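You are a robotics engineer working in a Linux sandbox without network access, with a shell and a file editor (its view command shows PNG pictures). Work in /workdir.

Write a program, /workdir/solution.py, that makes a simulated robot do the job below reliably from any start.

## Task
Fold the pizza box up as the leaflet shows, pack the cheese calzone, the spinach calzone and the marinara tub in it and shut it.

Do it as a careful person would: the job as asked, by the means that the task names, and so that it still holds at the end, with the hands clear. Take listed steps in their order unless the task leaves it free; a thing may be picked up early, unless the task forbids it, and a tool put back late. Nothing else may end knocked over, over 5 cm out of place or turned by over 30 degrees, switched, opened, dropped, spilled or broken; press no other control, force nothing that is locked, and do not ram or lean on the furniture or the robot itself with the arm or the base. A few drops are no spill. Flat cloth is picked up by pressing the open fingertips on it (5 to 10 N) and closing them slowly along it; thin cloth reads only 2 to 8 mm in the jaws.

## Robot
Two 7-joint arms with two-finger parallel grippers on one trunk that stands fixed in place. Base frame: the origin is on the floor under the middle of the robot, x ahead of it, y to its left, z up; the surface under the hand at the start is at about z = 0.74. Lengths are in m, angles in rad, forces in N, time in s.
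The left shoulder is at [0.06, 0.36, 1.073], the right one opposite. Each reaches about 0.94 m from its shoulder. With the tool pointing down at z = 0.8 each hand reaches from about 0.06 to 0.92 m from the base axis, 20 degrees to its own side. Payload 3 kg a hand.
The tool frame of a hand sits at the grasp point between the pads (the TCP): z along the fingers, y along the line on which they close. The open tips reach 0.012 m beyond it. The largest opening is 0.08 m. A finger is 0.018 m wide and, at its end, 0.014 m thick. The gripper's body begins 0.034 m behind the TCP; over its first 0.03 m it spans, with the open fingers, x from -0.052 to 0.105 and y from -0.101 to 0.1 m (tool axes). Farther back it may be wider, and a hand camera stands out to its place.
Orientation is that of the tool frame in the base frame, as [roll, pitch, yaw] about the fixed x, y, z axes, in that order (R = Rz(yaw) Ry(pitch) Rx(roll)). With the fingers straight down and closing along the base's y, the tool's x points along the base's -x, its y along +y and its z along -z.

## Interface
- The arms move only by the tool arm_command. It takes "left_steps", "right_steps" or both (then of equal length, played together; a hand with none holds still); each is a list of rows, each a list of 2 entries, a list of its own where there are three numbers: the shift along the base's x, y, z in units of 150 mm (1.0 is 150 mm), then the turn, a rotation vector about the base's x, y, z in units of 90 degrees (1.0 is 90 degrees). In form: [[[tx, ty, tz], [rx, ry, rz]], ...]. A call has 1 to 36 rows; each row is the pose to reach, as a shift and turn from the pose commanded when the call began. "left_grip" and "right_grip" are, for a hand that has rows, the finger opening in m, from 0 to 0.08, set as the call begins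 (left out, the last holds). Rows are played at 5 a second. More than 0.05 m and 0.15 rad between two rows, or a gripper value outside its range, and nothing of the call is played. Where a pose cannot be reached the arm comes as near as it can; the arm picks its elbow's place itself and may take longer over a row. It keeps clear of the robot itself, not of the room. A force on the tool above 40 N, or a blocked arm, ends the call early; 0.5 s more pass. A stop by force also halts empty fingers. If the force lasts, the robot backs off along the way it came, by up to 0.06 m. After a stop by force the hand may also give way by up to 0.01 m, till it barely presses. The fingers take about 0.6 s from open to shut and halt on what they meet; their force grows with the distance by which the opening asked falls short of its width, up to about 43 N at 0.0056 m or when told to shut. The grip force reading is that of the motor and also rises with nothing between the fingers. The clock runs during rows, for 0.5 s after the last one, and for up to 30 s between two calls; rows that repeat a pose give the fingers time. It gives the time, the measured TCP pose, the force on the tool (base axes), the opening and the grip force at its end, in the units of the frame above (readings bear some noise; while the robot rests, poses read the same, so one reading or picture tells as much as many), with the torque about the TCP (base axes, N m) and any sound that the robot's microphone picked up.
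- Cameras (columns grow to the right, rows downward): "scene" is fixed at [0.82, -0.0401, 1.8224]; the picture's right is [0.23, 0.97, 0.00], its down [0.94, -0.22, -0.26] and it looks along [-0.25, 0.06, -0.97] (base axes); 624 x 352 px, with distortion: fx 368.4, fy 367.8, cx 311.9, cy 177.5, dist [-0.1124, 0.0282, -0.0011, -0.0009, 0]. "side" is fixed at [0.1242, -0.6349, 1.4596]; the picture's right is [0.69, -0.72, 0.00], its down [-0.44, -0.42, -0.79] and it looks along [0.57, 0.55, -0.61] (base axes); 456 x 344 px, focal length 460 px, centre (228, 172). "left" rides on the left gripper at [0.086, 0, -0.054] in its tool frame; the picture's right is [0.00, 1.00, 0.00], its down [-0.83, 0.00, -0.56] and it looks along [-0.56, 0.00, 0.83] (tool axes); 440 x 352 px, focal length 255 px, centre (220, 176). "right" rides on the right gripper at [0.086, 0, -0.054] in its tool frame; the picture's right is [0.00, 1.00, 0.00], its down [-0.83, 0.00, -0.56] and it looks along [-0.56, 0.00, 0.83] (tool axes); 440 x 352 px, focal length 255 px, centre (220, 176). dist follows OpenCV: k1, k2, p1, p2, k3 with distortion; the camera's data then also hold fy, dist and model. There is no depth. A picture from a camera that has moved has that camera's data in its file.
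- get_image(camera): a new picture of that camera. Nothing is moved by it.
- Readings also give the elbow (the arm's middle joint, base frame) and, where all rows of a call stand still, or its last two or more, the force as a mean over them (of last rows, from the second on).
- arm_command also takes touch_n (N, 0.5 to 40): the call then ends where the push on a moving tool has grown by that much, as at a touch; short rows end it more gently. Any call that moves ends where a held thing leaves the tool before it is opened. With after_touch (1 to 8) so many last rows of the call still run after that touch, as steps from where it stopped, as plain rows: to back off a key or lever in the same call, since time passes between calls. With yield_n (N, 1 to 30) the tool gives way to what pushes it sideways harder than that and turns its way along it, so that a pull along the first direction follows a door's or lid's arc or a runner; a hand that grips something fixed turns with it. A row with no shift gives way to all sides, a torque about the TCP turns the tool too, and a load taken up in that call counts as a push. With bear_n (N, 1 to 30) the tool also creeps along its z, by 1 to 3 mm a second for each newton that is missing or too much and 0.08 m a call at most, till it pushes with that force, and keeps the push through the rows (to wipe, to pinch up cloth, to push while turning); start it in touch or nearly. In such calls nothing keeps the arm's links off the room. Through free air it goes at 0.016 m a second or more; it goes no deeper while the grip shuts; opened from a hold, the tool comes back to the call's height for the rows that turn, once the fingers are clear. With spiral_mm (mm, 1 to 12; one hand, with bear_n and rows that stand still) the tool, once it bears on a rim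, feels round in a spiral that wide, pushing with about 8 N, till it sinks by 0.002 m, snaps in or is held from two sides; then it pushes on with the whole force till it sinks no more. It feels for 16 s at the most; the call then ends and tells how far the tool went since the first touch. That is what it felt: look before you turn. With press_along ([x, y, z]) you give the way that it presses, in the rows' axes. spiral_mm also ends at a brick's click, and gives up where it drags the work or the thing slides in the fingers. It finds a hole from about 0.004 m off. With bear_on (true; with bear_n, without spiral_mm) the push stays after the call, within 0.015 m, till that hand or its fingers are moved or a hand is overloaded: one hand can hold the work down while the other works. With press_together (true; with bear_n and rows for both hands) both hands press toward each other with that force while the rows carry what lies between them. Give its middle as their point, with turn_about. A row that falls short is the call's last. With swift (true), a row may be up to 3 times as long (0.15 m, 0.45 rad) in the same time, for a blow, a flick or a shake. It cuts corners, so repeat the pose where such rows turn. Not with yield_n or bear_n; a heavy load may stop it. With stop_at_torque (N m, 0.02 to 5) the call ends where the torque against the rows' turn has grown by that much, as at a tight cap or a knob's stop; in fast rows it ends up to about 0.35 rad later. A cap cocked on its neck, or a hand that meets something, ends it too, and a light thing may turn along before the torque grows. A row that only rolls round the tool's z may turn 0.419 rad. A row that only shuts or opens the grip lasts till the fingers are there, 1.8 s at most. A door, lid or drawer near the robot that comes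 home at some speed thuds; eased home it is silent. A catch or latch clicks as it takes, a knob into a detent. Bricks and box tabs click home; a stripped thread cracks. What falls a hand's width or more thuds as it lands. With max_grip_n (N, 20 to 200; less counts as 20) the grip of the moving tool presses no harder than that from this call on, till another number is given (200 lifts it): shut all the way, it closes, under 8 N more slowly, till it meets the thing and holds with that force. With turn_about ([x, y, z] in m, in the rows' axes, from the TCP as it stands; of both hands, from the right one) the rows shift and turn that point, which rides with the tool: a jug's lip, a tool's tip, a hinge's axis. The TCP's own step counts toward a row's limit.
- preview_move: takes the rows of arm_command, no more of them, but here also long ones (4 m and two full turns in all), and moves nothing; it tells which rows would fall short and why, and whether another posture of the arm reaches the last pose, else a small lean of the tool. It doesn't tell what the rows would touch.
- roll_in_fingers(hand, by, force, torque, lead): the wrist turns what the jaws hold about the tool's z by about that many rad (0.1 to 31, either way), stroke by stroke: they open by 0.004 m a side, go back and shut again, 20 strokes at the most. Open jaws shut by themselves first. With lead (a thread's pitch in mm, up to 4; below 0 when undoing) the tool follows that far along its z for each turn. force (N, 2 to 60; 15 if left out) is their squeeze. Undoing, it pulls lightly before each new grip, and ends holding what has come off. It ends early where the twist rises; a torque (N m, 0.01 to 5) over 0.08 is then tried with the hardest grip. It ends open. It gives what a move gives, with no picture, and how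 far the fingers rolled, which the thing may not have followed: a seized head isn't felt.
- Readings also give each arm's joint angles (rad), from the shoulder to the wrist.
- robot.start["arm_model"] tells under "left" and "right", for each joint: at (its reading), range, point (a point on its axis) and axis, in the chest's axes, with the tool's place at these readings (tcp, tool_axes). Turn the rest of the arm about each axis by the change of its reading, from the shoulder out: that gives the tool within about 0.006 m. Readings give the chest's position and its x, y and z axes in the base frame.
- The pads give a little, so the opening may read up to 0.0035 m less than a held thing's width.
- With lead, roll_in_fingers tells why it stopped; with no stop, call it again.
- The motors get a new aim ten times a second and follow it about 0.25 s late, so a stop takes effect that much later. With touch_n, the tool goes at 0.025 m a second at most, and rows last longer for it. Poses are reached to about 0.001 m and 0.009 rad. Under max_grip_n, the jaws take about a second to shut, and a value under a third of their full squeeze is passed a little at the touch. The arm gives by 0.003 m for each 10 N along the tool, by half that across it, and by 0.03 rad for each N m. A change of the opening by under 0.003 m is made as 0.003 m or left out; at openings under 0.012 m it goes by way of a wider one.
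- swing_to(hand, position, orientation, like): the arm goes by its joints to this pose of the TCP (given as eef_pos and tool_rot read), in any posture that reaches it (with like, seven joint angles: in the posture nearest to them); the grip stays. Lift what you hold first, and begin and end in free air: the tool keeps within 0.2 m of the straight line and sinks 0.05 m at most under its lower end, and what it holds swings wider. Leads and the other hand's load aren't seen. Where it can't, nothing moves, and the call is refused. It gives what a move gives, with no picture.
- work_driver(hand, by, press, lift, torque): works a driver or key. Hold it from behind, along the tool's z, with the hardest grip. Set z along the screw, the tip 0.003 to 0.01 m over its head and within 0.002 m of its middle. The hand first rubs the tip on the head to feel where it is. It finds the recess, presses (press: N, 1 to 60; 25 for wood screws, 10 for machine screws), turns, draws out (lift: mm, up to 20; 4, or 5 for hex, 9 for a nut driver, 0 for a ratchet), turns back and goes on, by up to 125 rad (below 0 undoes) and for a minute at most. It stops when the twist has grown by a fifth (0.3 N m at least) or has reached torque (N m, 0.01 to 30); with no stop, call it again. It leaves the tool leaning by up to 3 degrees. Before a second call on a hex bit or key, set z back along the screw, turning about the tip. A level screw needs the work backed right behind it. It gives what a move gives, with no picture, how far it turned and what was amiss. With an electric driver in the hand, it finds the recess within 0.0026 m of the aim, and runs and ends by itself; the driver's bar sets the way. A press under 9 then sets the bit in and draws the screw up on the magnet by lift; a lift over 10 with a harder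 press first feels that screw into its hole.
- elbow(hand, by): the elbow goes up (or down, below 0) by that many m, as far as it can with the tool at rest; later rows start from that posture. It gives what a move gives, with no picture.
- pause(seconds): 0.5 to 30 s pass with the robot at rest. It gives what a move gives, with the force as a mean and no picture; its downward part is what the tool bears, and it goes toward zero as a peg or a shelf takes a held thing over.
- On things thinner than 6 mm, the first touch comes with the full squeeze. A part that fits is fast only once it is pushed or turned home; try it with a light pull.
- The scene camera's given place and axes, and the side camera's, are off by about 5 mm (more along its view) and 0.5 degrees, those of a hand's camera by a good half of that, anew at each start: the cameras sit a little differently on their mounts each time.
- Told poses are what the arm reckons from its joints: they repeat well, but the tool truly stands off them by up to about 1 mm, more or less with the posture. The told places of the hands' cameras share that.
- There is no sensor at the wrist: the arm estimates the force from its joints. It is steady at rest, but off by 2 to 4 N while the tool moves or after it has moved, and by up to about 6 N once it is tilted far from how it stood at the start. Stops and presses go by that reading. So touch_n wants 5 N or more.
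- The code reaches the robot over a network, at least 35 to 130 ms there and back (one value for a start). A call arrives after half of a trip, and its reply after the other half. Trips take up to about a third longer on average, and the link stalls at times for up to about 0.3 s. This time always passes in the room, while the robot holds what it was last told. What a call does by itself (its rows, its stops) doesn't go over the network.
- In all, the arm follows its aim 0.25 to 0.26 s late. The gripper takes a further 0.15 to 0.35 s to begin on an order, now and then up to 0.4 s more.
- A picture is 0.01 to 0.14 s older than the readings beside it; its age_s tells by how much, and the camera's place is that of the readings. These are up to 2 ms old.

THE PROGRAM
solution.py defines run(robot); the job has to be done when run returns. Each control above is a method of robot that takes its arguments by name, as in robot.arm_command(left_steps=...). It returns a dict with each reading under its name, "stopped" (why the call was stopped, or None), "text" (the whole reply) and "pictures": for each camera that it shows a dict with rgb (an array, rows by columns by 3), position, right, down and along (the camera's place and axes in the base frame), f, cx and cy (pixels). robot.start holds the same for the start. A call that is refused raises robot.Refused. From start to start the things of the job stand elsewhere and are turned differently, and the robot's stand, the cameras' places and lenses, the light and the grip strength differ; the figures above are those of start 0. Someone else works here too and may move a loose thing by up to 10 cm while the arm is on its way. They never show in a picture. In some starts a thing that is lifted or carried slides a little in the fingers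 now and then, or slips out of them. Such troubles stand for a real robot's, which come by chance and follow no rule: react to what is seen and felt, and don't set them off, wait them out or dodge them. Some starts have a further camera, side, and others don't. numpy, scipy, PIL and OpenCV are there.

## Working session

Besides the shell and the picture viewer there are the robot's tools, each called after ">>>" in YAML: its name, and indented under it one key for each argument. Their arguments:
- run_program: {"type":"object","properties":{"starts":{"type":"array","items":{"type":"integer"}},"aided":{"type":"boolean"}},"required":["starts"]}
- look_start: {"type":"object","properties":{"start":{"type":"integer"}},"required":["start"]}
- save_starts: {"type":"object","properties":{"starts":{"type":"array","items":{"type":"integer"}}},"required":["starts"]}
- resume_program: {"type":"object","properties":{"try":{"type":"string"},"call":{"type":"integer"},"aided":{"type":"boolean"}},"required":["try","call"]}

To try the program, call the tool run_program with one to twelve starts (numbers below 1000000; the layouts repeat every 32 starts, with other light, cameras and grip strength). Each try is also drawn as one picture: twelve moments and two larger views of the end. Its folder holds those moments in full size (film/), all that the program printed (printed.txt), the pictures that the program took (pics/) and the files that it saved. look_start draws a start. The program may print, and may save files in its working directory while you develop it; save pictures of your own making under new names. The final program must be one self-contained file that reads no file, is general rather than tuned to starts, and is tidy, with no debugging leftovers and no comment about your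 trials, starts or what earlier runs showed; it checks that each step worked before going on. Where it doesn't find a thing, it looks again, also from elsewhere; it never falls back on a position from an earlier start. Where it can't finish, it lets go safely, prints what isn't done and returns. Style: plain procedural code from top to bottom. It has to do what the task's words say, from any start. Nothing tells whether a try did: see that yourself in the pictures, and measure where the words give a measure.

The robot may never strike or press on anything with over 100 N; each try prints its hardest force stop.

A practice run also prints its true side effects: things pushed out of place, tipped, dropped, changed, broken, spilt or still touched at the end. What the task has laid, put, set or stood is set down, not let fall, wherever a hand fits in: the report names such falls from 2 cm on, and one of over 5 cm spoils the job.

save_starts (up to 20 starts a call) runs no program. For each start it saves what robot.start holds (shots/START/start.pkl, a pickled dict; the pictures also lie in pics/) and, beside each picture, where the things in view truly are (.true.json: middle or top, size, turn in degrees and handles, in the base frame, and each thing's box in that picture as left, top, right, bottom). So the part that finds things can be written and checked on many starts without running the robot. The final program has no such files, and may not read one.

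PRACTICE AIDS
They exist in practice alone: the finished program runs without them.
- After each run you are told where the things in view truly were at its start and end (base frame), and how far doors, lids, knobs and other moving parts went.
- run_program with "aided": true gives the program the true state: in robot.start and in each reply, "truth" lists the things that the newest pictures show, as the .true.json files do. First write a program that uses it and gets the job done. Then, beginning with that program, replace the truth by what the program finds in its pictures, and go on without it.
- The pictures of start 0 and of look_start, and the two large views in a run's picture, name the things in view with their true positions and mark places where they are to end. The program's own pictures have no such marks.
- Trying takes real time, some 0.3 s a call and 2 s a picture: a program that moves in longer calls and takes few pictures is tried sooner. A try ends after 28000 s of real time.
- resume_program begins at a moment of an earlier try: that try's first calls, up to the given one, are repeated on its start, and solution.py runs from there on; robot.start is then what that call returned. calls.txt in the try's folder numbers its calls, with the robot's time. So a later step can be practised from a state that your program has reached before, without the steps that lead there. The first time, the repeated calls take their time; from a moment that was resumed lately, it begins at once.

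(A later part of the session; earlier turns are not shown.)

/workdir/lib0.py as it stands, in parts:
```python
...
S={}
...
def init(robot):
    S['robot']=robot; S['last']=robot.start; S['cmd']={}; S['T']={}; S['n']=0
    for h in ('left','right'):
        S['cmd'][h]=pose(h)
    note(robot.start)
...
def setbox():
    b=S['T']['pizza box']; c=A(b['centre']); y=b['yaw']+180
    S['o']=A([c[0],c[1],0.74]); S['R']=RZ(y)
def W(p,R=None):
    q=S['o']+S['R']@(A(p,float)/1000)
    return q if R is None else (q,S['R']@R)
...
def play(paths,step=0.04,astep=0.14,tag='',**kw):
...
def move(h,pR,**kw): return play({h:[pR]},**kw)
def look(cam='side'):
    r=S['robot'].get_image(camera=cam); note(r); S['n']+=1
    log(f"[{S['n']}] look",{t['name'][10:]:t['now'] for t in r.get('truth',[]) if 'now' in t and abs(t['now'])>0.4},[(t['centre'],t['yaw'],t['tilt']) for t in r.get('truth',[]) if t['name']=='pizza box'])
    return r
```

```bash
cd /workdir; ls; cat lib0.py; cat solution.py | tail -80
```

```text
lib0.py
mont.py
pics
runs
shots
solution.py
start0
vis.py
import numpy as np, cv2, json, pickle
from scipy.spatial.transform import Rotation as Rot
np.set_printoptions(precision=4, suppress=True, linewidth=160)
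S={}
A=np.array
def log(*a):
    print(*a,file=open('log.txt','a'))
def fmt(v): return '('+' '.join('%.1f'%x for x in v)+')'
def init(robot):
    S['robot']=robot; S['last']=robot.start; S['cmd']={}; S['T']={}; S['n']=0
    for h in ('left','right'):
        S['cmd'][h]=pose(h)
    note(robot.start)
def note(r):
    for t in r.get('truth',[]): S['T'][t['name']]=t
def pose(h):
    r=S['last']
    return np.array(r[h+'_eef_pos'],float), Rot.from_euler('xyz',r[h+'_tool_rot']).as_matrix()
DOWN=np.diag([-1.,1,-1])
def rot(ax,deg): 
    ax=np.array(ax,float); return Rot.from_rotvec(ax/np.linalg.norm(ax)*np.radians(deg)).as_matrix()
def RX(d): return rot([1,0,0],d)
def RY(d): return rot([0,1,0],d)
def RZ(d): return rot([0,0,1],d)
def setbox():
    b=S['T']['pizza box']; c=A(b['centre']); y=b['yaw']+180
    S['o']=A([c[0],c[1],0.74]); S['R']=RZ(y)
def W(p,R=None):
    q=S['o']+S['R']@(A(p,float)/1000)
    return q if R is None else (q,S['R']@R)
def B(h):
    p,R=pose(h); return (S['R'].T@(p-S['o'])*1000).round(1)
def F(h): return (S['R'].T@A(S['last'][h+'_contact_force'])).round(1)
def ang(R0,R1): return np.linalg.norm(Rot.from_matrix(R1@R0.T).as_rotvec())
def play(paths,step=0.04,astep=0.14,tag='',**kw):
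    n=max(len(v) for v in paths.values()); seq={h:[] for h in paths}; cur={h:S['cmd'][h] for h in paths}
    for k in range(n):
        tg={h:v[min(k,len(v)-1)] for h,v in paths.items()}
        m=int(max([1]+[np.ceil(max(np.linalg.norm(tg[h][0]-cur[h][0])/step,ang(cur[h][1],tg[h][1])/astep)) for h in paths]))
        for h in paths:
            p0,R0=cur[h]; p,R=tg[h]; rv=Rot.from_matrix(R@R0.T).as_rotvec()
            seq[h]+=[(p0+(p-p0)*j/m,Rot.from_rotvec(rv*j/m).as_matrix()@R0) for j in range(1,m+1)]
        cur=tg
    N=len(next(iter(seq.values())))
    for i in range(0,N,36):
        args={}
        for h in paths:
            p0,R0=S['cmd'][h]
            args[h+'_steps']=[[((p-p0)/0.15).tolist(),(Rot.from_matrix(R@R0.T).as_rotvec()/(np.pi/2)).tolist()] for p,R in seq[h][i:i+36]]
        r=S['robot'].arm_command(**args,**kw); S['last']=r; S['n']+=1
        extra=[l for l in r['text'].split('\n') if not l.startswith(('t:','left','right','chest','stops so far'))]
        print(S['n'],r['text'],file=open('full.txt','a'))
        for h in paths:
            tgt=seq[h][min(i+35,N-1)]; m=pose(h); err=np.linalg.norm(m[0]-tgt[0])
            S['cmd'][h]=m if (r['stopped'] or 'bear_n' in kw or 'yield_n' in kw or err>0.004+0.0005*np.linalg.norm(F(h))) else tgt
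        log(f"[{S['n']}] {tag}",*[f"{h[0].upper() if h in paths else h[0]}{fmt(B(h))} F{fmt(F(h))} op{r[h+'_opening']*1000:.1f}/{r[h+'_finger_force']} T{fmt(10*S['R'].T@A(r[h+'_ft_torque']))}" for h in ('left','right') if h in paths or S.get('both')],(r['stopped'] or '')[:60].replace('the force on the tool changed','touch'),[e[:150] for e in extra if e!=r['stopped']] or '')
        if r['stopped']: break
    return r
def move(h,pR,**kw): return play({h:[pR]},**kw)
def look(cam='side'):
    r=S['robot'].get_image(camera=cam); note(r); S['n']+=1
    log(f"[{S['n']}] look",{t['name'][10:]:t['now'] for t in r.get('truth',[]) if 'now' in t and abs(t['now'])>0.4},[(t['centre'],t['yaw'],t['tilt']) for t in r.get('truth',[]) if t['name']=='pizza box'])
    return r
def setbox():
    b=S['T']['pizza box']; c=A(b['centre']); y=b['yaw']+180
    S['o']=A([c[0],c[1],0.74]); S['R']=RZ(y)
def W(p,R=None):
    q=S['o']+S['R']@(A(p,float)/1000)
    return q if R is None else (q,S['R']@R)
def B(h):
    p,R=pose(h); return (S['R'].T@(p-S['o'])*1000).round(1)
def F(h): return (S['R'].T@A(S['last'][h+'_contact_force'])).round(1)
def ang(R0,R1): return np.linalg.norm(Rot.from_matrix(R1@R0.T).as_rotvec())
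def play(paths,step=0.04,astep=0.14,tag='',**kw):
    n=max(len(v) for v in paths.values()); seq={h:[] for h in paths}; cur={h:S['cmd'][h] for h in paths}
    for k in range(n):
        tg={h:v[min(k,len(v)-1)] for h,v in paths.items()}
        m=int(max([1]+[np.ceil(max(np.linalg.norm(tg[h][0]-cur[h][0])/step,ang(cur[h][1],tg[h][1])/astep)) for h in paths]))
        for h in paths:
            p0,R0=cur[h]; p,R=tg[h]; rv=Rot.from_matrix(R@R0.T).as_rotvec()
            seq[h]+=[(p0+(p-p0)*j/m,Rot.from_rotvec(rv*j/m).as_matrix()@R0) for j in range(1,m+1)]
        cur=tg
    N=len(next(iter(seq.values())))
    for i in range(0,N,36):
        args={}
        for h in paths:
            p0,R0=S['cmd'][h]
            args[h+'_steps']=[[((p-p0)/0.15).tolist(),(Rot.from_matrix(R@R0.T).as_rotvec()/(np.pi/2)).tolist()] for p,R in seq[h][i:i+36]]
        r=S['robot'].arm_command(**args,**kw); S['last']=r; S['n']+=1
        extra=[l for l in r['text'].split('\n') if not l.startswith(('t:','left','right','chest','stops so far'))]
        print(S['n'],r['text'],file=open('full.txt','a'))
        for h in paths:
            tgt=seq[h][min(i+35,N-1)]; m=pose(h); err=np.linalg.norm(m[0]-tgt[0])
            S['cmd'][h]=m if (r['stopped'] or 'bear_n' in kw or 'yield_n' in kw or err>0.004+0.0005*np.linalg.norm(F(h))) else tgt
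        log(f"[{S['n']}] {tag}",*[f"{h[0].upper() if h in paths else h[0]}{fmt(B(h))} F{fmt(F(h))} op{r[h+'_opening']*1000:.1f}/{r[h+'_finger_force']} T{fmt(10*S['R'].T@A(r[h+'_ft_torque']))}" for h in ('left','right') if h in paths or S.get('both')],(r['stopped'] or '')[:60].replace('the force on the tool changed','touch'),[e[:150] for e in extra if e!=r['stopped']] or '')
        if r['stopped']: break
    return r
def move(h,pR,**kw): return play({h:[pR]},**kw)
def look(cam='side'):
    r=S['robot'].get_image(camera=cam); note(r); S['n']+=1
    log(f"[{S['n']}] look",{t['name'][10:]:t['now'] for t in r.get('truth',[]) if 'now' in t and abs(t['now'])>0.4},[(t['centre'],t['yaw'],t['tilt']) for t in r.get('truth',[]) if t['name']=='pizza box'])
    return r
def run(robot):
    init(robot); setbox()
    R0=RZ(90)@DOWN; s=-1; Y=-20; d=34; L=52
    def P(beta,w,dz=0):
        R=RY(-s*beta)
        return W(A([s*(91.5-d)+dz*0.2*(dz<0),Y+dz*0.1*(dz<0),3+dz])+R@A([s*(w/2+13),0,12]),R@R0)
    def geo(a,ov):
        t=np.radians(a); E=A([d+L*np.cos(t)+1.5*np.sin(t),L*np.sin(t)-1.5*np.cos(t)-1.1]); n=np.linalg.norm(E)
        b=np.arctan2(E[1],E[0])-np.arcsin(ov/n)
        return np.degrees(b), np.sqrt(n*n-ov*ov)-13
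    b,w=geo(0,12)
    move('right',P(b,80,100),right_grip=0.08)
    move('right',P(b,80,10))
    move('right',P(b,80,-10),touch_n=6)
    N=-5
    play({'right':[P(b,80,N)]*2},step=0.003)
    w-=3.5
    play({'right':[P(b,w,N)]*3},right_grip=w/1000)
    for a in (15,28,40,52):
        b,w1=geo(a,12); w1-=3.5
        kw={}
        if w-w1>2.5: w=min(w1,w-3.05); kw=dict(right_grip=w/1000)
        play({'right':[P(b,w,N)]},astep=0.1,tag=f'a{a} b{b:.0f} w{w:.1f}',**kw)
        look('right')
    play({'right':[P(b,80,10)]*2},right_grip=0.08)
    move('right',P(0,80,60))
    look('right')
    def Q(a,r,back=0):
        R=RY(s*(90-a))
        return W(A([s*91.5,Y,1.5])+R@A([0,0,r]),R@R0)
    move('right',Q(62,90)); move('right',Q(62,44))
    play({'right':[Q(62,44)]*4},right_grip=0.0,max_grip_n=25)
    look('right')
    for a in (90,105):
        play({'right':[Q(x,44) for x in np.linspace(a-15,a,3)]},tag=f'a{a}'); look('right')
        play({'right':[Q(a,44)]*3},right_grip=0.05); look('right')
        robot.pause(seconds=5); look('right')
        play({'right':[Q(a,44)]*4},right_grip=0.0)
    play({'right':[Q(x,44) for x in np.linspace(105,120,3)]},tag=f'a120'); look('right')
    play({'right':[Q(120,44)]*3},right_grip=0.05); look('right')
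    move('right',Q(105,100)); look('right'); look('side')
```

View /workdir/start0/pics/000_scene.png

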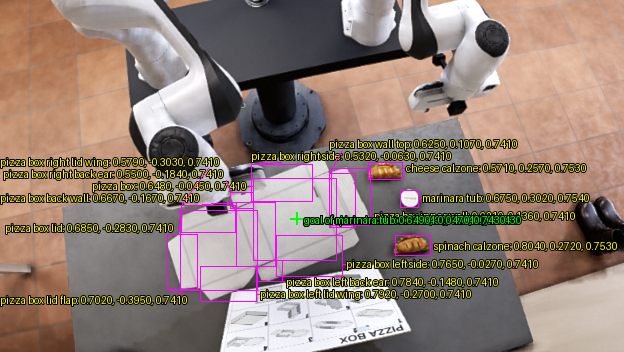

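View /workdir/start0/pics/000_side.png

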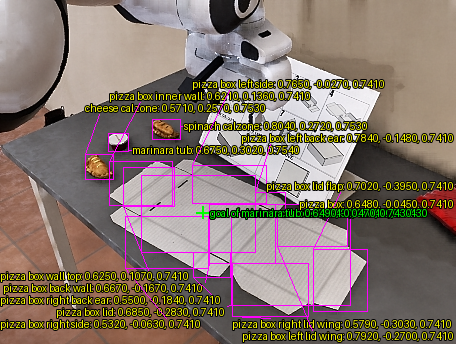

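```bash
cd /workdir; python3 -c "
import pickle,json,numpy as np
s=pickle.load(open('shots/27/start.pkl','rb'))
print(s.keys())
print(json.dumps(s['arm_model']['left'])[:1800])
for n in range(32):
    T={}
    for c in ('scene','side','left','right'):
        try:
            d=json.load(open(f'shots/{n}/pics/000_{c}.true.json'))
        except Exception as e: continue
        for t in (d if isinstance(d,list) else d.get('things',d.get('truth',[]))): T[t['name']]=t
    f=lambda k:(np.round(T[k]['centre'][:2],2).tolist() if k in T else None)
    b=T.get('pizza box')
    print(n,f('pizza box'),round((b['yaw']+360)%360-180) if b else None,f('cheese calzone'),f('spinach calzone'),f('marinara tub'),[ (k[:8],f(k)) for k in T if not k.startswith('pizza') and 'calzone' not in k and 'tub' not in k])
"; cat vis.py
```

```text
dict_keys(['stopped', 'text', 't', 'left_eef_pos', 'left_tool_rot', 'left_contact_force', 'left_ft_torque', 'left_opening', 'left_finger_force', 'left_joint angles', 'left_elbow', 'right_eef_pos', 'right_tool_rot', 'right_contact_force', 'right_ft_torque', 'right_opening', 'right_finger_force', 'right_joint angles', 'right_elbow', 'chest position', 'chest axes', 'pictures', 'arm_model'])
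{"at": [0.20438, -0.09372, 0.09966, 2.16526, 0.01588, 1.06954, 0.30072], "range": [[-2.86234, 2.86234], [-1.72788, 1.72788], [-2.86234, 2.86234], [0.10472, 3.03687], [-2.86234, 2.86234], [-0.57596, 3.12414], [-3.64774, 2.07694]], "point": [[0.06, 0.36, 0.0], [0.06, 0.36, 0.0], [0.031, 0.366, 0.3146], [0.1094, 0.3414, 0.3223], [0.4689, 0.2299, 0.2102], [0.4689, 0.2299, 0.2102], [0.5529, 0.2038, 0.1032]], "axis": [[0.0, 0.0, -1.0], [0.2029, 0.9792, 0.0], [0.0917, -0.019, -0.9956], [0.2989, 0.9542, 0.0093], [-0.8383, 0.2579, 0.4805], [0.2916, 0.9565, -0.0046], [0.0013, 0.0044, 1.0]], "slides": [false, false, false, false, false, false, false], "tcp": [0.5528, 0.2033, 0.0032], "tool_axes": [[-1.0, -0.0047, 0.0013], [-0.0048, 1.0, -0.0044], [-0.0013, -0.0044, -1.0]]}
0 [0.65, -0.04] 9 [0.57, 0.26] [0.8, 0.27] [0.68, 0.3] []
1 [0.64, -0.22] -38 [0.54, 0.05] [0.7, 0.11] [0.81, 0.18] []
2 [0.65, -0.2] -7 [0.52, 0.06] [0.64, 0.09] [0.81, 0.09] []
3 [0.67, -0.2] -11 [0.59, 0.11] [0.76, 0.13] [0.66, 0.22] []
4 [0.66, -0.27] 2 [0.56, 0.03] [0.83, -0.04] [0.81, 0.09] []
5 [0.7, -0.11] 6 [0.58, 0.29] [0.68, 0.15] [0.86, 0.17] []
6 [0.64, -0.24] 7 [0.5, 0.03] [0.68, 0.04] [0.72, 0.23] [('box leaf', [0.89, -0.18])]
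7 [0.62, -0.19] 21 [0.55, 0.14] [0.53, 0.04] [0.73, 0.07] []
8 [0.63, -0.24] 11 [0.55, 0.21] [0.67, 0.04] [0.69, 0.27] []
9 [0.64, -0.17] 4 [0.53, 0.11] [0.76, 0.22] [0.7, 0.1] []
10 [0.64, -0.2] 11 [0.59, 0.1] [0.87, 0.02] [0.71, 0.08] []
11 [0.65, -0.28] 16 [0.63, 0.04] [0.61, 0.19] [0.82, -0.01] []
12 [0.66, -0.14] 1 [0.68, 0.27] [0.68, 0.16] [0.87, 0.06] []
13 [0.63, -0.26] 19 [0.58, 0.03] [0.77, 0.07] [0.69, 0.06] []
14 [0.71, -0.14] -1 [0.52, 0.13] [0.62, 0.16] [0.76, 0.2] []
15 [0.65, -0.25] 13 [0.66, 0.05] [0.83, 0.13] [0.85, -0.11] []
16 [0.59, -0.08] 13 [0.81, 0.03] [0.85, 0.14] [0.64, 0.21] []
17 [0.68, -0.1] 4 [0.7, 0.19] [0.85, 0.23] [0.56, 0.2] []
18 [0.66, -0.13] 3 [0.53, 0.12] [0.66, 0.19] [0.66, 0.33] []
19 [0.66, -0.0] 19 [0.6, 0.31] [0.8, 0.32] [0.85, 0.09] []
20 [0.69, -0.12] 13 [0.63, 0.18] [0.76, 0.28] [0.8, 0.11] []
21 [0.7, -0.31] 16 [0.63, 0.1] [0.76, 0.13] [0.82, -0.01] []
22 [0.68, -0.07] 2 [0.67, 0.25] [0.81, 0.22] [0.55, 0.1] []
23 [0.62, -0.2] 3 [0.53, 0.05] [0.67, 0.09] [0.81, 0.12] [('box leaf', [0.93, -0.29])]
24 [0.66, -0.29] 8 [0.65, 0.1] [0.74, 0.01] [0.87, 0.05] []
25 [0.62, -0.04] -23 [0.52, 0.21] [0.65, 0.2] [0.86, 0.18] []
26 [0.67, -0.22] -2 [0.8, 0.2] [0.65, 0.16] [0.82, 0.07] []
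27 [0.57, -0.17] 1 [0.5, 0.19] [0.69, 0.15] [0.77, 0.03] []
28 [0.6, -0.2] -16 [0.55, 0.2] [0.67, 0.13] [0.83, 0.12] []
29 [0.69, -0.26] 6 [0.62, 0.21] [0.56, 0.05] [0.77, 0.1] []
30 [0.61, -0.2] 22 [0.65, 0.08] [0.66, 0.19] [0.52, 0.12] []
31 [0.57, -0.11] 0 [0.85, 0.04] [0.61, 0.17] [0.8, 0.16] []
import json,cv2,numpy as np,glob
def loadcam(png):
    c=json.load(open(png[:-4]+'.json')); c['rgb']=cv2.imread(png)[:,:,::-1].copy(); return c
def project(c,P):
    d=np.asarray(P,float)-np.array(c['position'])
    z=d@np.array(c['along']); x=d@np.array(c['right'])/z; y=d@np.array(c['down'])/z
    if 'dist' in c:
        k1,k2,p1,p2,k3=c['dist']; r2=x*x+y*y; g=1+k1*r2+k2*r2*r2+k3*r2**3
        x,y=x*g+2*p1*x*y+p2*(r2+2*x*x), y*g+p1*(r2+2*y*y)+2*p2*x*y
    return np.stack([c['cx']+c['f']*x,c['cy']+c.get('fy',c['f'])*y],-1)
def ortho(c,o,ex,ey,xr,yr,res):
    xs=np.arange(xr[0],xr[1],res); ys=np.arange(yr[0],yr[1],res)
    X,Y=np.meshgrid(xs,ys)
    P=np.array(o)+X[...,None]*np.array(ex)+Y[...,None]*np.array(ey)
    uv=(project(c,P)-0.5).astype(np.float32)
    return cv2.remap(c['rgb'][:,:,::-1],uv[...,0],uv[...,1],cv2.INTER_CUBIC)
def grid(im,xr,yr,res,step=0.01,lab=2):
    im=im.copy(); ov=im.copy()
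    for k in range(int(np.ceil(xr[0]/step)),int(xr[1]/step)+1):
        u=int(round((k*step-xr[0])/res)); cv2.line(ov,(u,0),(u,im.shape[0]),(0,255,0) if k%5 else (0,0,255),1)
        if k%lab==0: cv2.putText(im,str(int(round(k*step*1000))),(u+1,10),0,0.35,(0,255,255),1);cv2.putText(ov,str(int(round(k*step*1000))),(u+1,10),0,0.35,(0,255,255),1)
    for k in range(int(np.ceil(yr[0]/step)),int(yr[1]/step)+1):
        u=int(round((k*step-yr[0])/res)); cv2.line(ov,(0,u),(im.shape[1],u),(0,255,0) if k%5 else (0,0,255),1)
        if k%lab==0: cv2.putText(im,str(int(round(k*step*1000))),(1,u-1),0,0.35,(0,255,255),1);cv2.putText(ov,str(int(round(k*step*1000))),(1,u-1),0,0.35,(0,255,255),1)
    return cv2.addWeighted(im,0.75,ov,0.25,0)
```

```bash
cd /workdir; cat > kin.py <<'EOF'
import numpy as np,pickle
from scipy.spatial.transform import Rotation as Rot
A=np.array
np.set_printoptions(precision=2, suppress=True, linewidth=160)
_s=pickle.load(open('/workdir/shots/27/start.pkl','rb')); AM=_s['arm_model']
def rv(ax,t):
    K=A([[0,-ax[2],ax[1]],[ax[2],0,-ax[0]],[-ax[1],ax[0],0]]); return np.eye(3)+np.sin(t)*K+(1-np.cos(t))*K@K
def fk(h,q):
    m=AM[h]; R=np.eye(3); p=np.zeros(3); P=[];X=[]
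    for i in range(7):
        a=A(m['axis'][i]); a=a/np.linalg.norm(a); c=A(m['point'][i])
        P.append(R@c+p+[0,0,1.073]); X.append(R@a)
        Q=rv(a,q[i]-m['at'][i]); p=p+R@(c-Q@c); R=R@Q
    return R@A(m['tcp'])+p+[0,0,1.073], R@A(m['tool_axes']).T, A(P),A(X)
def ik(h,p,R,q0=None,it=150):
    m=AM[h]; lo,hi=A(m['range']).T; q=A(m['at'] if q0 is None else q0,float); mid=(lo+hi)/2
    for _ in range(it):
        t,T,P,X=fk(h,q); e=np.r_[p-t,0.3*Rot.from_matrix(R@T.T).as_rotvec()]
        J=np.vstack([np.cross(X,t-P).T,0.3*X.T]); Ji=J.T@np.linalg.inv(J@J.T+1e-4*np.eye(6))
        g=-((q-mid)/(hi-lo)*2)**3*0.1
        d=Ji@e; d*=min(1,0.3/(np.abs(d).max()+1e-9)); d+=(np.eye(7)-Ji@J)@g
        q=np.clip(q+d,lo,hi)
        if np.abs(d).max()<2e-3: break
    t,T,P,X=fk(h,q); err=np.linalg.norm(p-t)+0.3*np.linalg.norm(Rot.from_matrix(R@T.T).as_rotvec())
    return q,err,np.minimum(q-lo,hi-q).min(),P
def rot(ax,deg): return rv(A(ax,float)/np.linalg.norm(ax),np.radians(deg))
def RX(d): return rot([1,0,0],d)
def RY(d): return rot([0,1,0],d)
def RZ(d): return rot([0,0,1],d)
DOWN=np.diag([-1.,1,-1])
EOF
cat > t1.py <<'EOF'
from kin import *
def HP(s,a,r,Y,psi,sg):
    a=np.radians(a);psi=np.radians(psi)
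    u=A([s*np.cos(a),0,np.sin(a)]);n=A([-s*np.sin(a),0,np.cos(a)])
    z=-(u*np.cos(psi)+A([0,1,0])*np.sin(psi));y=sg*n
    return (A([s*91.5,Y,1.5])+u*r)/1000,np.c_[np.cross(y,z),y,z]
for yaw,psi,o in((0,0,(0.55,-0.17)),(0,35,(0.55,-0.17)),(-45,0,(0.55,-0.17)),(-45,0,(0.55,-0.05)),(-60,0,(0.55,-0.1)),(-90,0,(0.55,-0.1))):
    q=None;print(yaw,psi,o)
    for a in(90,60,30,15,0,110):
        p,R=HP(-1,a,40,-60,psi,1); p=A([*o,0.74])+RZ(yaw)@p;R=RZ(yaw)@R
        q,e,m,P=ik('left',p,R,q); print('  ',a,q,'%.3f %.2f'%(e,m),'wrist',P[4],'elbow',P[3])
EOF
python3 t1.py
```

```text
0 0 (0.55, -0.17)
   90 [ 0.69  0.93  0.35  1.47 -0.39  0.81 -0.38] 0.000 0.79 wrist [ 0.43 -0.15  0.99] elbow [0.27 0.15 1.2 ]
   60 [ 1.11  0.83 -0.08  1.68 -0.86  0.53  0.23] 0.000 0.90 wrist [ 0.35 -0.14  0.97] elbow [0.19 0.1  1.23]
   30 [ 1.45  0.95 -0.33  1.66 -1.36  0.74  0.87] 0.000 0.78 wrist [ 0.28 -0.17  0.92] elbow [0.12 0.06 1.19]
   15 [ 1.5   1.04 -0.3   1.61 -1.51  1.    1.04] 0.000 0.68 wrist [ 0.24 -0.19  0.88] elbow [0.11 0.05 1.16]
   0 [ 1.53  1.19 -0.28  1.5  -1.59  1.27  1.13] 0.000 0.54 wrist [ 0.21 -0.19  0.82] elbow [0.1  0.04 1.12]
   110 [ 0.67  1.11  0.37  1.12 -0.07  1.17 -0.66] 0.000 0.62 wrist [ 0.49 -0.16  0.99] elbow [0.29 0.14 1.14]
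0 35 (0.55, -0.17)
   90 [ 0.44  0.94  0.57  1.83  0.16  0.03 -1.03] 0.000 0.61 wrist [ 0.38 -0.07  0.93] elbow [0.31 0.19 1.2 ]
   60 [ 0.96  0.91  0.1   1.92  0.24 -0.49 -1.  ] 0.000 0.09 wrist [ 0.3  -0.07  0.86] elbow [0.22 0.11 1.2 ]
   30 [ 1.84  1.41 -0.8   1.89  0.43 -0.58 -0.43] 0.046 0.00 wrist [ 0.3  -0.05  0.79] elbow [0.03 0.03 1.07]
   15 [ 1.99  1.71 -0.9   1.74  0.89 -0.58 -0.65] 0.027 0.00 wrist [ 0.28 -0.05  0.73] elbow [-0.01  0.05  0.98]
   0 [ 1.94  1.73 -0.89  1.45  1.35 -0.58 -1.16] 0.119 0.00 wrist [ 0.25 -0.14  0.72] elbow [0.01 0.05 0.97]
   110 [ 0.33  1.03  0.66  1.64  0.3   0.43 -1.07] 0.000 0.69 wrist [ 0.45 -0.08  0.94] elbow [0.33 0.21 1.18]
-45 0 (0.55, -0.17)
   90 [ 0.57  0.75  0.37  1.84 -0.42  0.63 -1.16] 0.000 0.98 wrist [ 0.41 -0.07  0.99] elbow [0.27 0.19 1.25]
   60 [ 1.22  0.73 -0.39  2.17 -0.57 -0.28 -0.77] 0.000 0.30 wrist [0.36 0.02 0.92] elbow [0.18 0.12 1.26]
   30 [ 1.68  1.16 -0.67  2.29  0.12 -0.58 -0.83] 0.234 0.00 wrist [0.3  0.08 0.82] elbow [0.08 0.04 1.14]
   15 [ 2.11  1.73 -0.94  2.22  0.46 -0.58 -0.23] 0.207 0.00 wrist [0.31 0.09 0.79] elbow [-0.04  0.06  0.98]
   0 [ 2.16  1.73 -0.88  2.03  0.9  -0.58 -0.36] 0.169 0.00 wrist [0.26 0.02 0.75] elbow [-0.06  0.07  0.97]
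   110 [ 0.63  0.95  0.38  1.41 -0.28  1.19 -1.3 ] 0.000 0.78 wrist [ 0.46 -0.13  1.  ] elbow [0.29 0.16 1.2 ]
-45 0 (0.55, -0.05)
   90 [ 0.47  0.54  0.29  2.2  -0.35  0.44 -1.32] 0.000 0.83 wrist [0.4  0.05 0.99] elbow [0.26 0.24 1.3 ]
   60 [ 0.96  0.6  -0.2   2.5  -0.21 -0.48 -1.32] 0.000 0.10 wrist [0.32 0.13 0.91] elbow [0.21 0.17 1.29]
   30 [ 1.04  0.85 -0.21  2.68  0.02 -0.58 -1.38] 0.438 0.00 wrist [0.23 0.21 0.84] elbow [0.22 0.12 1.22]
   15 [ 2.19  1.73 -0.79  2.52  0.53 -0.58 -0.04] 0.305 0.00 wrist [0.27 0.2  0.81] elbow [-0.07  0.08  0.97]
   0 [ 2.38  1.73 -0.71  2.34  0.92 -0.58 -0.04] 0.249 0.00 wrist [0.21 0.12 0.74] elbow [-0.12  0.11  0.96]
   110 [ 0.44  0.71  0.37  1.86 -0.29  0.99 -1.38] 0.000 1.02 wrist [ 0.46 -0.02  1.  ] elbow [0.29 0.22 1.26]
-60 0 (0.55, -0.1)
   90 [ 0.46  0.59  0.32  2.11 -0.39  0.49 -1.54] 0.000 0.92 wrist [0.41 0.03 0.99] elbow [0.27 0.23 1.29]
   60 [ 0.64  0.62  0.02  2.4  -0.48 -0.41 -1.47] 0.000 0.17 wrist [0.36 0.13 0.91] elbow [0.26 0.21 1.28]
   30 [-0.21  1.23  0.76  2.5  -0.26 -0.58 -2.54] 0.236 0.00 wrist [0.26 0.14 0.83] elbow [0.38 0.37 1.12]
   15 [-0.57  1.73  0.83  2.41 -0.59 -0.58 -2.96] 0.175 0.00 wrist [0.26 0.13 0.79] elbow [0.35 0.47 0.97]
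   0 [-0.68  1.73  0.75  2.2  -1.09 -0.58 -2.77] 0.162 0.00 wrist [0.33 0.19 0.73] elbow [0.33 0.51 0.96]
   110 [ 0.91  0.71 -0.09  1.78 -0.02  0.99 -1.77] 0.000 1.01 wrist [ 0.44 -0.06  1.  ] elbow [0.23 0.15 1.26]
-90 0 (0.55, -0.1)
   90 [ 1.85  1.22 -1.19  2.03  1.39  1.09  2.08] 0.299 0.00 wrist [ 0.4  -0.01  0.99] elbow [0.05 0.04 1.15]
   60 [ 0.99  0.57 -0.33  2.18  1.54  0.55  2.08] 0.116 0.00 wrist [0.42 0.07 0.98] elbow [0.21 0.18 1.3 ]
   30 [-0.14  0.76  0.6   2.19  1.65  0.6   1.84] 0.000 0.23 wrist [0.47 0.16 0.94] elbow [0.33 0.35 1.26]
   15 [-0.24  0.9   0.59  2.16  1.61  0.85  1.72] 0.000 0.36 wrist [0.48 0.21 0.89] elbow [0.35 0.39 1.22]
   0 [-0.31  1.07  0.56  2.07  1.51  1.09  1.66] 0.000 0.42 wrist [0.48 0.24 0.83] elbow [0.37 0.41 1.16]
   110 [ 1.89  1.55 -1.36  1.8   1.25  1.4   2.08] 0.366 0.00 wrist [ 0.4  -0.08  0.98] elbow [0.04 0.03 1.06]
```

```bash
cd /workdir
cat >> lib0.py <<'EOF'
def HP(s,a,r,Y,psi=0,sg=1,off=0,dz=0,X0=91.5):
    a=np.radians(a);psi=np.radians(psi)
    u=A([s*np.cos(a),0,np.sin(a)]);n=A([-s*np.sin(a),0,np.cos(a)])
    z=-(u*np.cos(psi)+A([0,1,0])*np.sin(psi));y=sg*n
    return W(A([s*X0,Y,1.5+dz])+u*r+n*off,np.c_[np.cross(y,z),y,z])
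def about(pose_,pt,ax,deg):
    p,R=pose_; c=W(pt); Q=rot(S['R']@A(ax,float),deg)
    return c+Q@(p-c),Q@R
def grip(h,w,n=2,**kw): return play({h:[S['cmd'][h]]*n},**{h+'_grip':w},**kw)
def up(h,dz,**kw):
    p,R=S['cmd'][h]; return move(h,(p+[0,0,dz/1000],R),**kw)
EOF
cat > e1.py <<'EOF'
def run(robot):
    init(robot); setbox(); h='left'
    move('right',(A([0.45,-0.62,1.05]),DOWN))
    move(h,W([0,-60,60],DOWN))
    move(h,W([0,-60,24],DOWN))
    move(h,W([0,-60,5],DOWN),touch_n=6)
    up(h,-4)
    p,R=S['cmd'][h]; move(h,(p+[-0.025,0,0],R),step=0.01)
    up(h,100); look('left'); setbox()
    Y=-60
    play({h:[HP(-1,90,130,Y),HP(-1,60,120,Y),HP(-1,25,90,Y)]},left_grip=0.06)
    move(h,HP(-1,25,32,Y),step=0.015,touch_n=10); look('side')
    move(h,HP(-1,25,37,Y,off=8))
    grip(h,0.02); move(h,HP(-1,25,37,Y))
    grip(h,0,3); look('side')
    last=25
    for a in (60,90,100,110,120):
        play({h:[HP(-1,x,37,Y) for x in np.linspace(last,a,8)[1:]]},tag=f'a{a}'); look('left')
        last=a-12
        if a>60: play({h:[HP(-1,x,37,Y) for x in np.linspace(a,last,3)[1:]]},tag='back')
        else: last=a; continue
        grip(h,0.04); look('left'); grip(h,0,3)
    play({h:[HP(-1,x,37,Y) for x in np.linspace(last,90,4)[1:]]},tag='to90'); look('left')
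    for z in (20,40,60):
        move(h,HP(-1,90,37,Y,dz=z),step=0.01); look('side')
    move(h,HP(-1,90,37,Y),step=0.01); grip(h,0.04); look('side'); setbox()
    move(h,HP(-1,90,90,Y)); move(h,HP(-1,90,90,125)); move(h,HP(-1,90,40,125)); grip(h,0,3)
    E=HP(-1,90,40,125); last=0
    for a in (45,90,105):
        play({h:[about(E,[-91.5,93.2,0],[0,0,-1],x) for x in np.linspace(last,a,8)[1:]]},tag=f'ear{a}'); look('left'); last=a
        if a==45: continue
        last=a-10; move(h,about(E,[-91.5,93.2,0],[0,0,-1],last))
        grip(h,0.03); look('left'); grip(h,0,3)
    grip(h,0.03); up(h,100); look('left'); look('side')
EOF
cat lib0.py e1.py > solution.py
```

```text
(no output)
```

>>> run_program:
  starts: [27]
  aided: true

```text
start 27: the program ran to its end; ended at 81 s after 75 calls; force stops 0; side effects: none; picture: runs/015_start27/film.png
truly, at the start (base frame, m): pizza box middle [0.569, -0.17, 0.741], turned -179.0 degrees; cheese calzone middle [0.502, 0.194, 0.753], turned 73.0 degrees; pizza box inside top [0.569, -0.172, 0.743], turned -179.0 degrees; spinach calzone middle [0.688, 0.154, 0.753], turned 103.0 degrees; marinara tub middle [0.771, 0.033, 0.754], turned 139.0 degrees; pizza box right side middle [0.451, -0.172, 0.741], turned to -0.0 degrees (shut 90.0, open 0.0); pizza box right back ear middle [0.452, -0.294, 0.741], turned to 0.0 degrees (shut 90.0, open 0.0); pizza box back wall middle [0.571, -0.293, 0.741], turned to -0.0 degrees (shut 90.0, open 0.0); pizza box right front ear middle [0.45, -0.049, 0.741], turned to -0.0 degrees (shut 90.0, open 0.0); pizza box front wall middle [0.568, -0.047, 0.741], turned to -0.0 degrees (shut 90.0, open 0.0); pizza box left side middle [0.687, -0.169, 0.741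], turned to 0.0 degrees (shut 90.0, open 0.0); pizza box left back ear middle [0.689, -0.291, 0.741], turned to 0.0 degrees (shut 90.0, open 0.0); pizza box lid middle [0.572, -0.411, 0.741], turned to 0.0 degrees (shut 90.0, open 0.0); pizza box right lid wing middle [0.464, -0.416, 0.741], turned to 0.0 degrees (shut 90.0, open 0.0); pizza box wall top middle [0.567, -0.017, 0.741], turned to -0.0 degrees (shut 90.0, open 0.0); pizza box inner wall middle [0.567, 0.012, 0.741], turned to -0.0 degrees (shut 90.0, open 0.0)
truly, at the end (base frame, m): pizza box middle [0.627, -0.169, 0.742], turned -178.0 degrees; cheese calzone middle [0.502, 0.194, 0.753], turned 73.0 degrees; pizza box inside top [0.627, -0.17, 0.743], turned -178.0 degrees; spinach calzone middle [0.688, 0.154, 0.753], turned 103.0 degrees; marinara tub middle [0.771, 0.033, 0.754], turned 139.0 degrees; pizza box right front ear middle [0.509, -0.049, 0.755], turned to 0.0 degrees (shut 90.0, open 0.0); pizza box front wall middle [0.623, -0.045, 0.742], turned to -0.0 degrees (shut 90.0, open 0.0); pizza box right side middle [0.513, -0.172, 0.755], turned to 31.4 degrees (shut 90.0, open 0.0); pizza box wall top middle [0.622, -0.015, 0.741], turned to 0.0 degrees (shut 90.0, open 0.0); pizza box inner wall middle [0.622, 0.014, 0.742], turned to 0.0 degrees (shut 90.0, open 0.0); pizza box left front ear middle [0.741, -0.043, 0.742], turned to -0.0 degrees (shut 90.0, open 0.0); pizza box left side middle [0.745, -0.165, 0.742], turned to 0.8 degrees (shut 90.0, open 0.0); pizza box right back ear middle [0.516, -0.294, 0.755], turned to 0.1 degrees (shut 90.0, open 0.0); pizza box back wall middle [0.63, -0.292, 0.741], turned to -0.0 degrees (shut 90.0, open 0.0); pizza box left back ear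 middle [0.748, -0.288, 0.742], turned to 0.1 degrees (shut 90.0, open 0.0); pizza box lid middle [0.634, -0.41, 0.741], turned to 0.0 degrees (shut 90.0, open 0.0)
truly, parts that move: pizza box right side turns from 90 (shut) to 0 (open) degrees: -0 at the start, -0 to 88.6 on the way, 31.4 at the end; pizza box right back ear turns from 90 (shut) to 0 (open) degrees: 0 at the start, 0 to 0.1 on the way, 0.1 at the end; pizza box back wall turns from 90 (shut) to 0 (open) degrees: -0 at the start, -0.2 to 1 on the way, -0 at the end; pizza box right front ear turns from 90 (shut) to 0 (open) degrees: -0 at the start, -0 to -0 on the way, 0 at the end; pizza box front wall turns from 90 (shut) to 0 (open) degrees: -0 at the start, -0 to 0.1 on the way, -0 at the end; pizza box left side turns from 90 (shut) to 0 (open) degrees: 0 at the start, 0 to 1.2 on the way, 0.8 at the end; pizza box left back ear turns from 90 (shut) to 0 (open) degrees: 0 at the start, 0 to 0.2 on the way, 0.1 at the end; pizza box lid turns from 90 (shut) to 0 (open) degrees: 0 at the start, -0.2 to 0 on the way, 0 at the end
```

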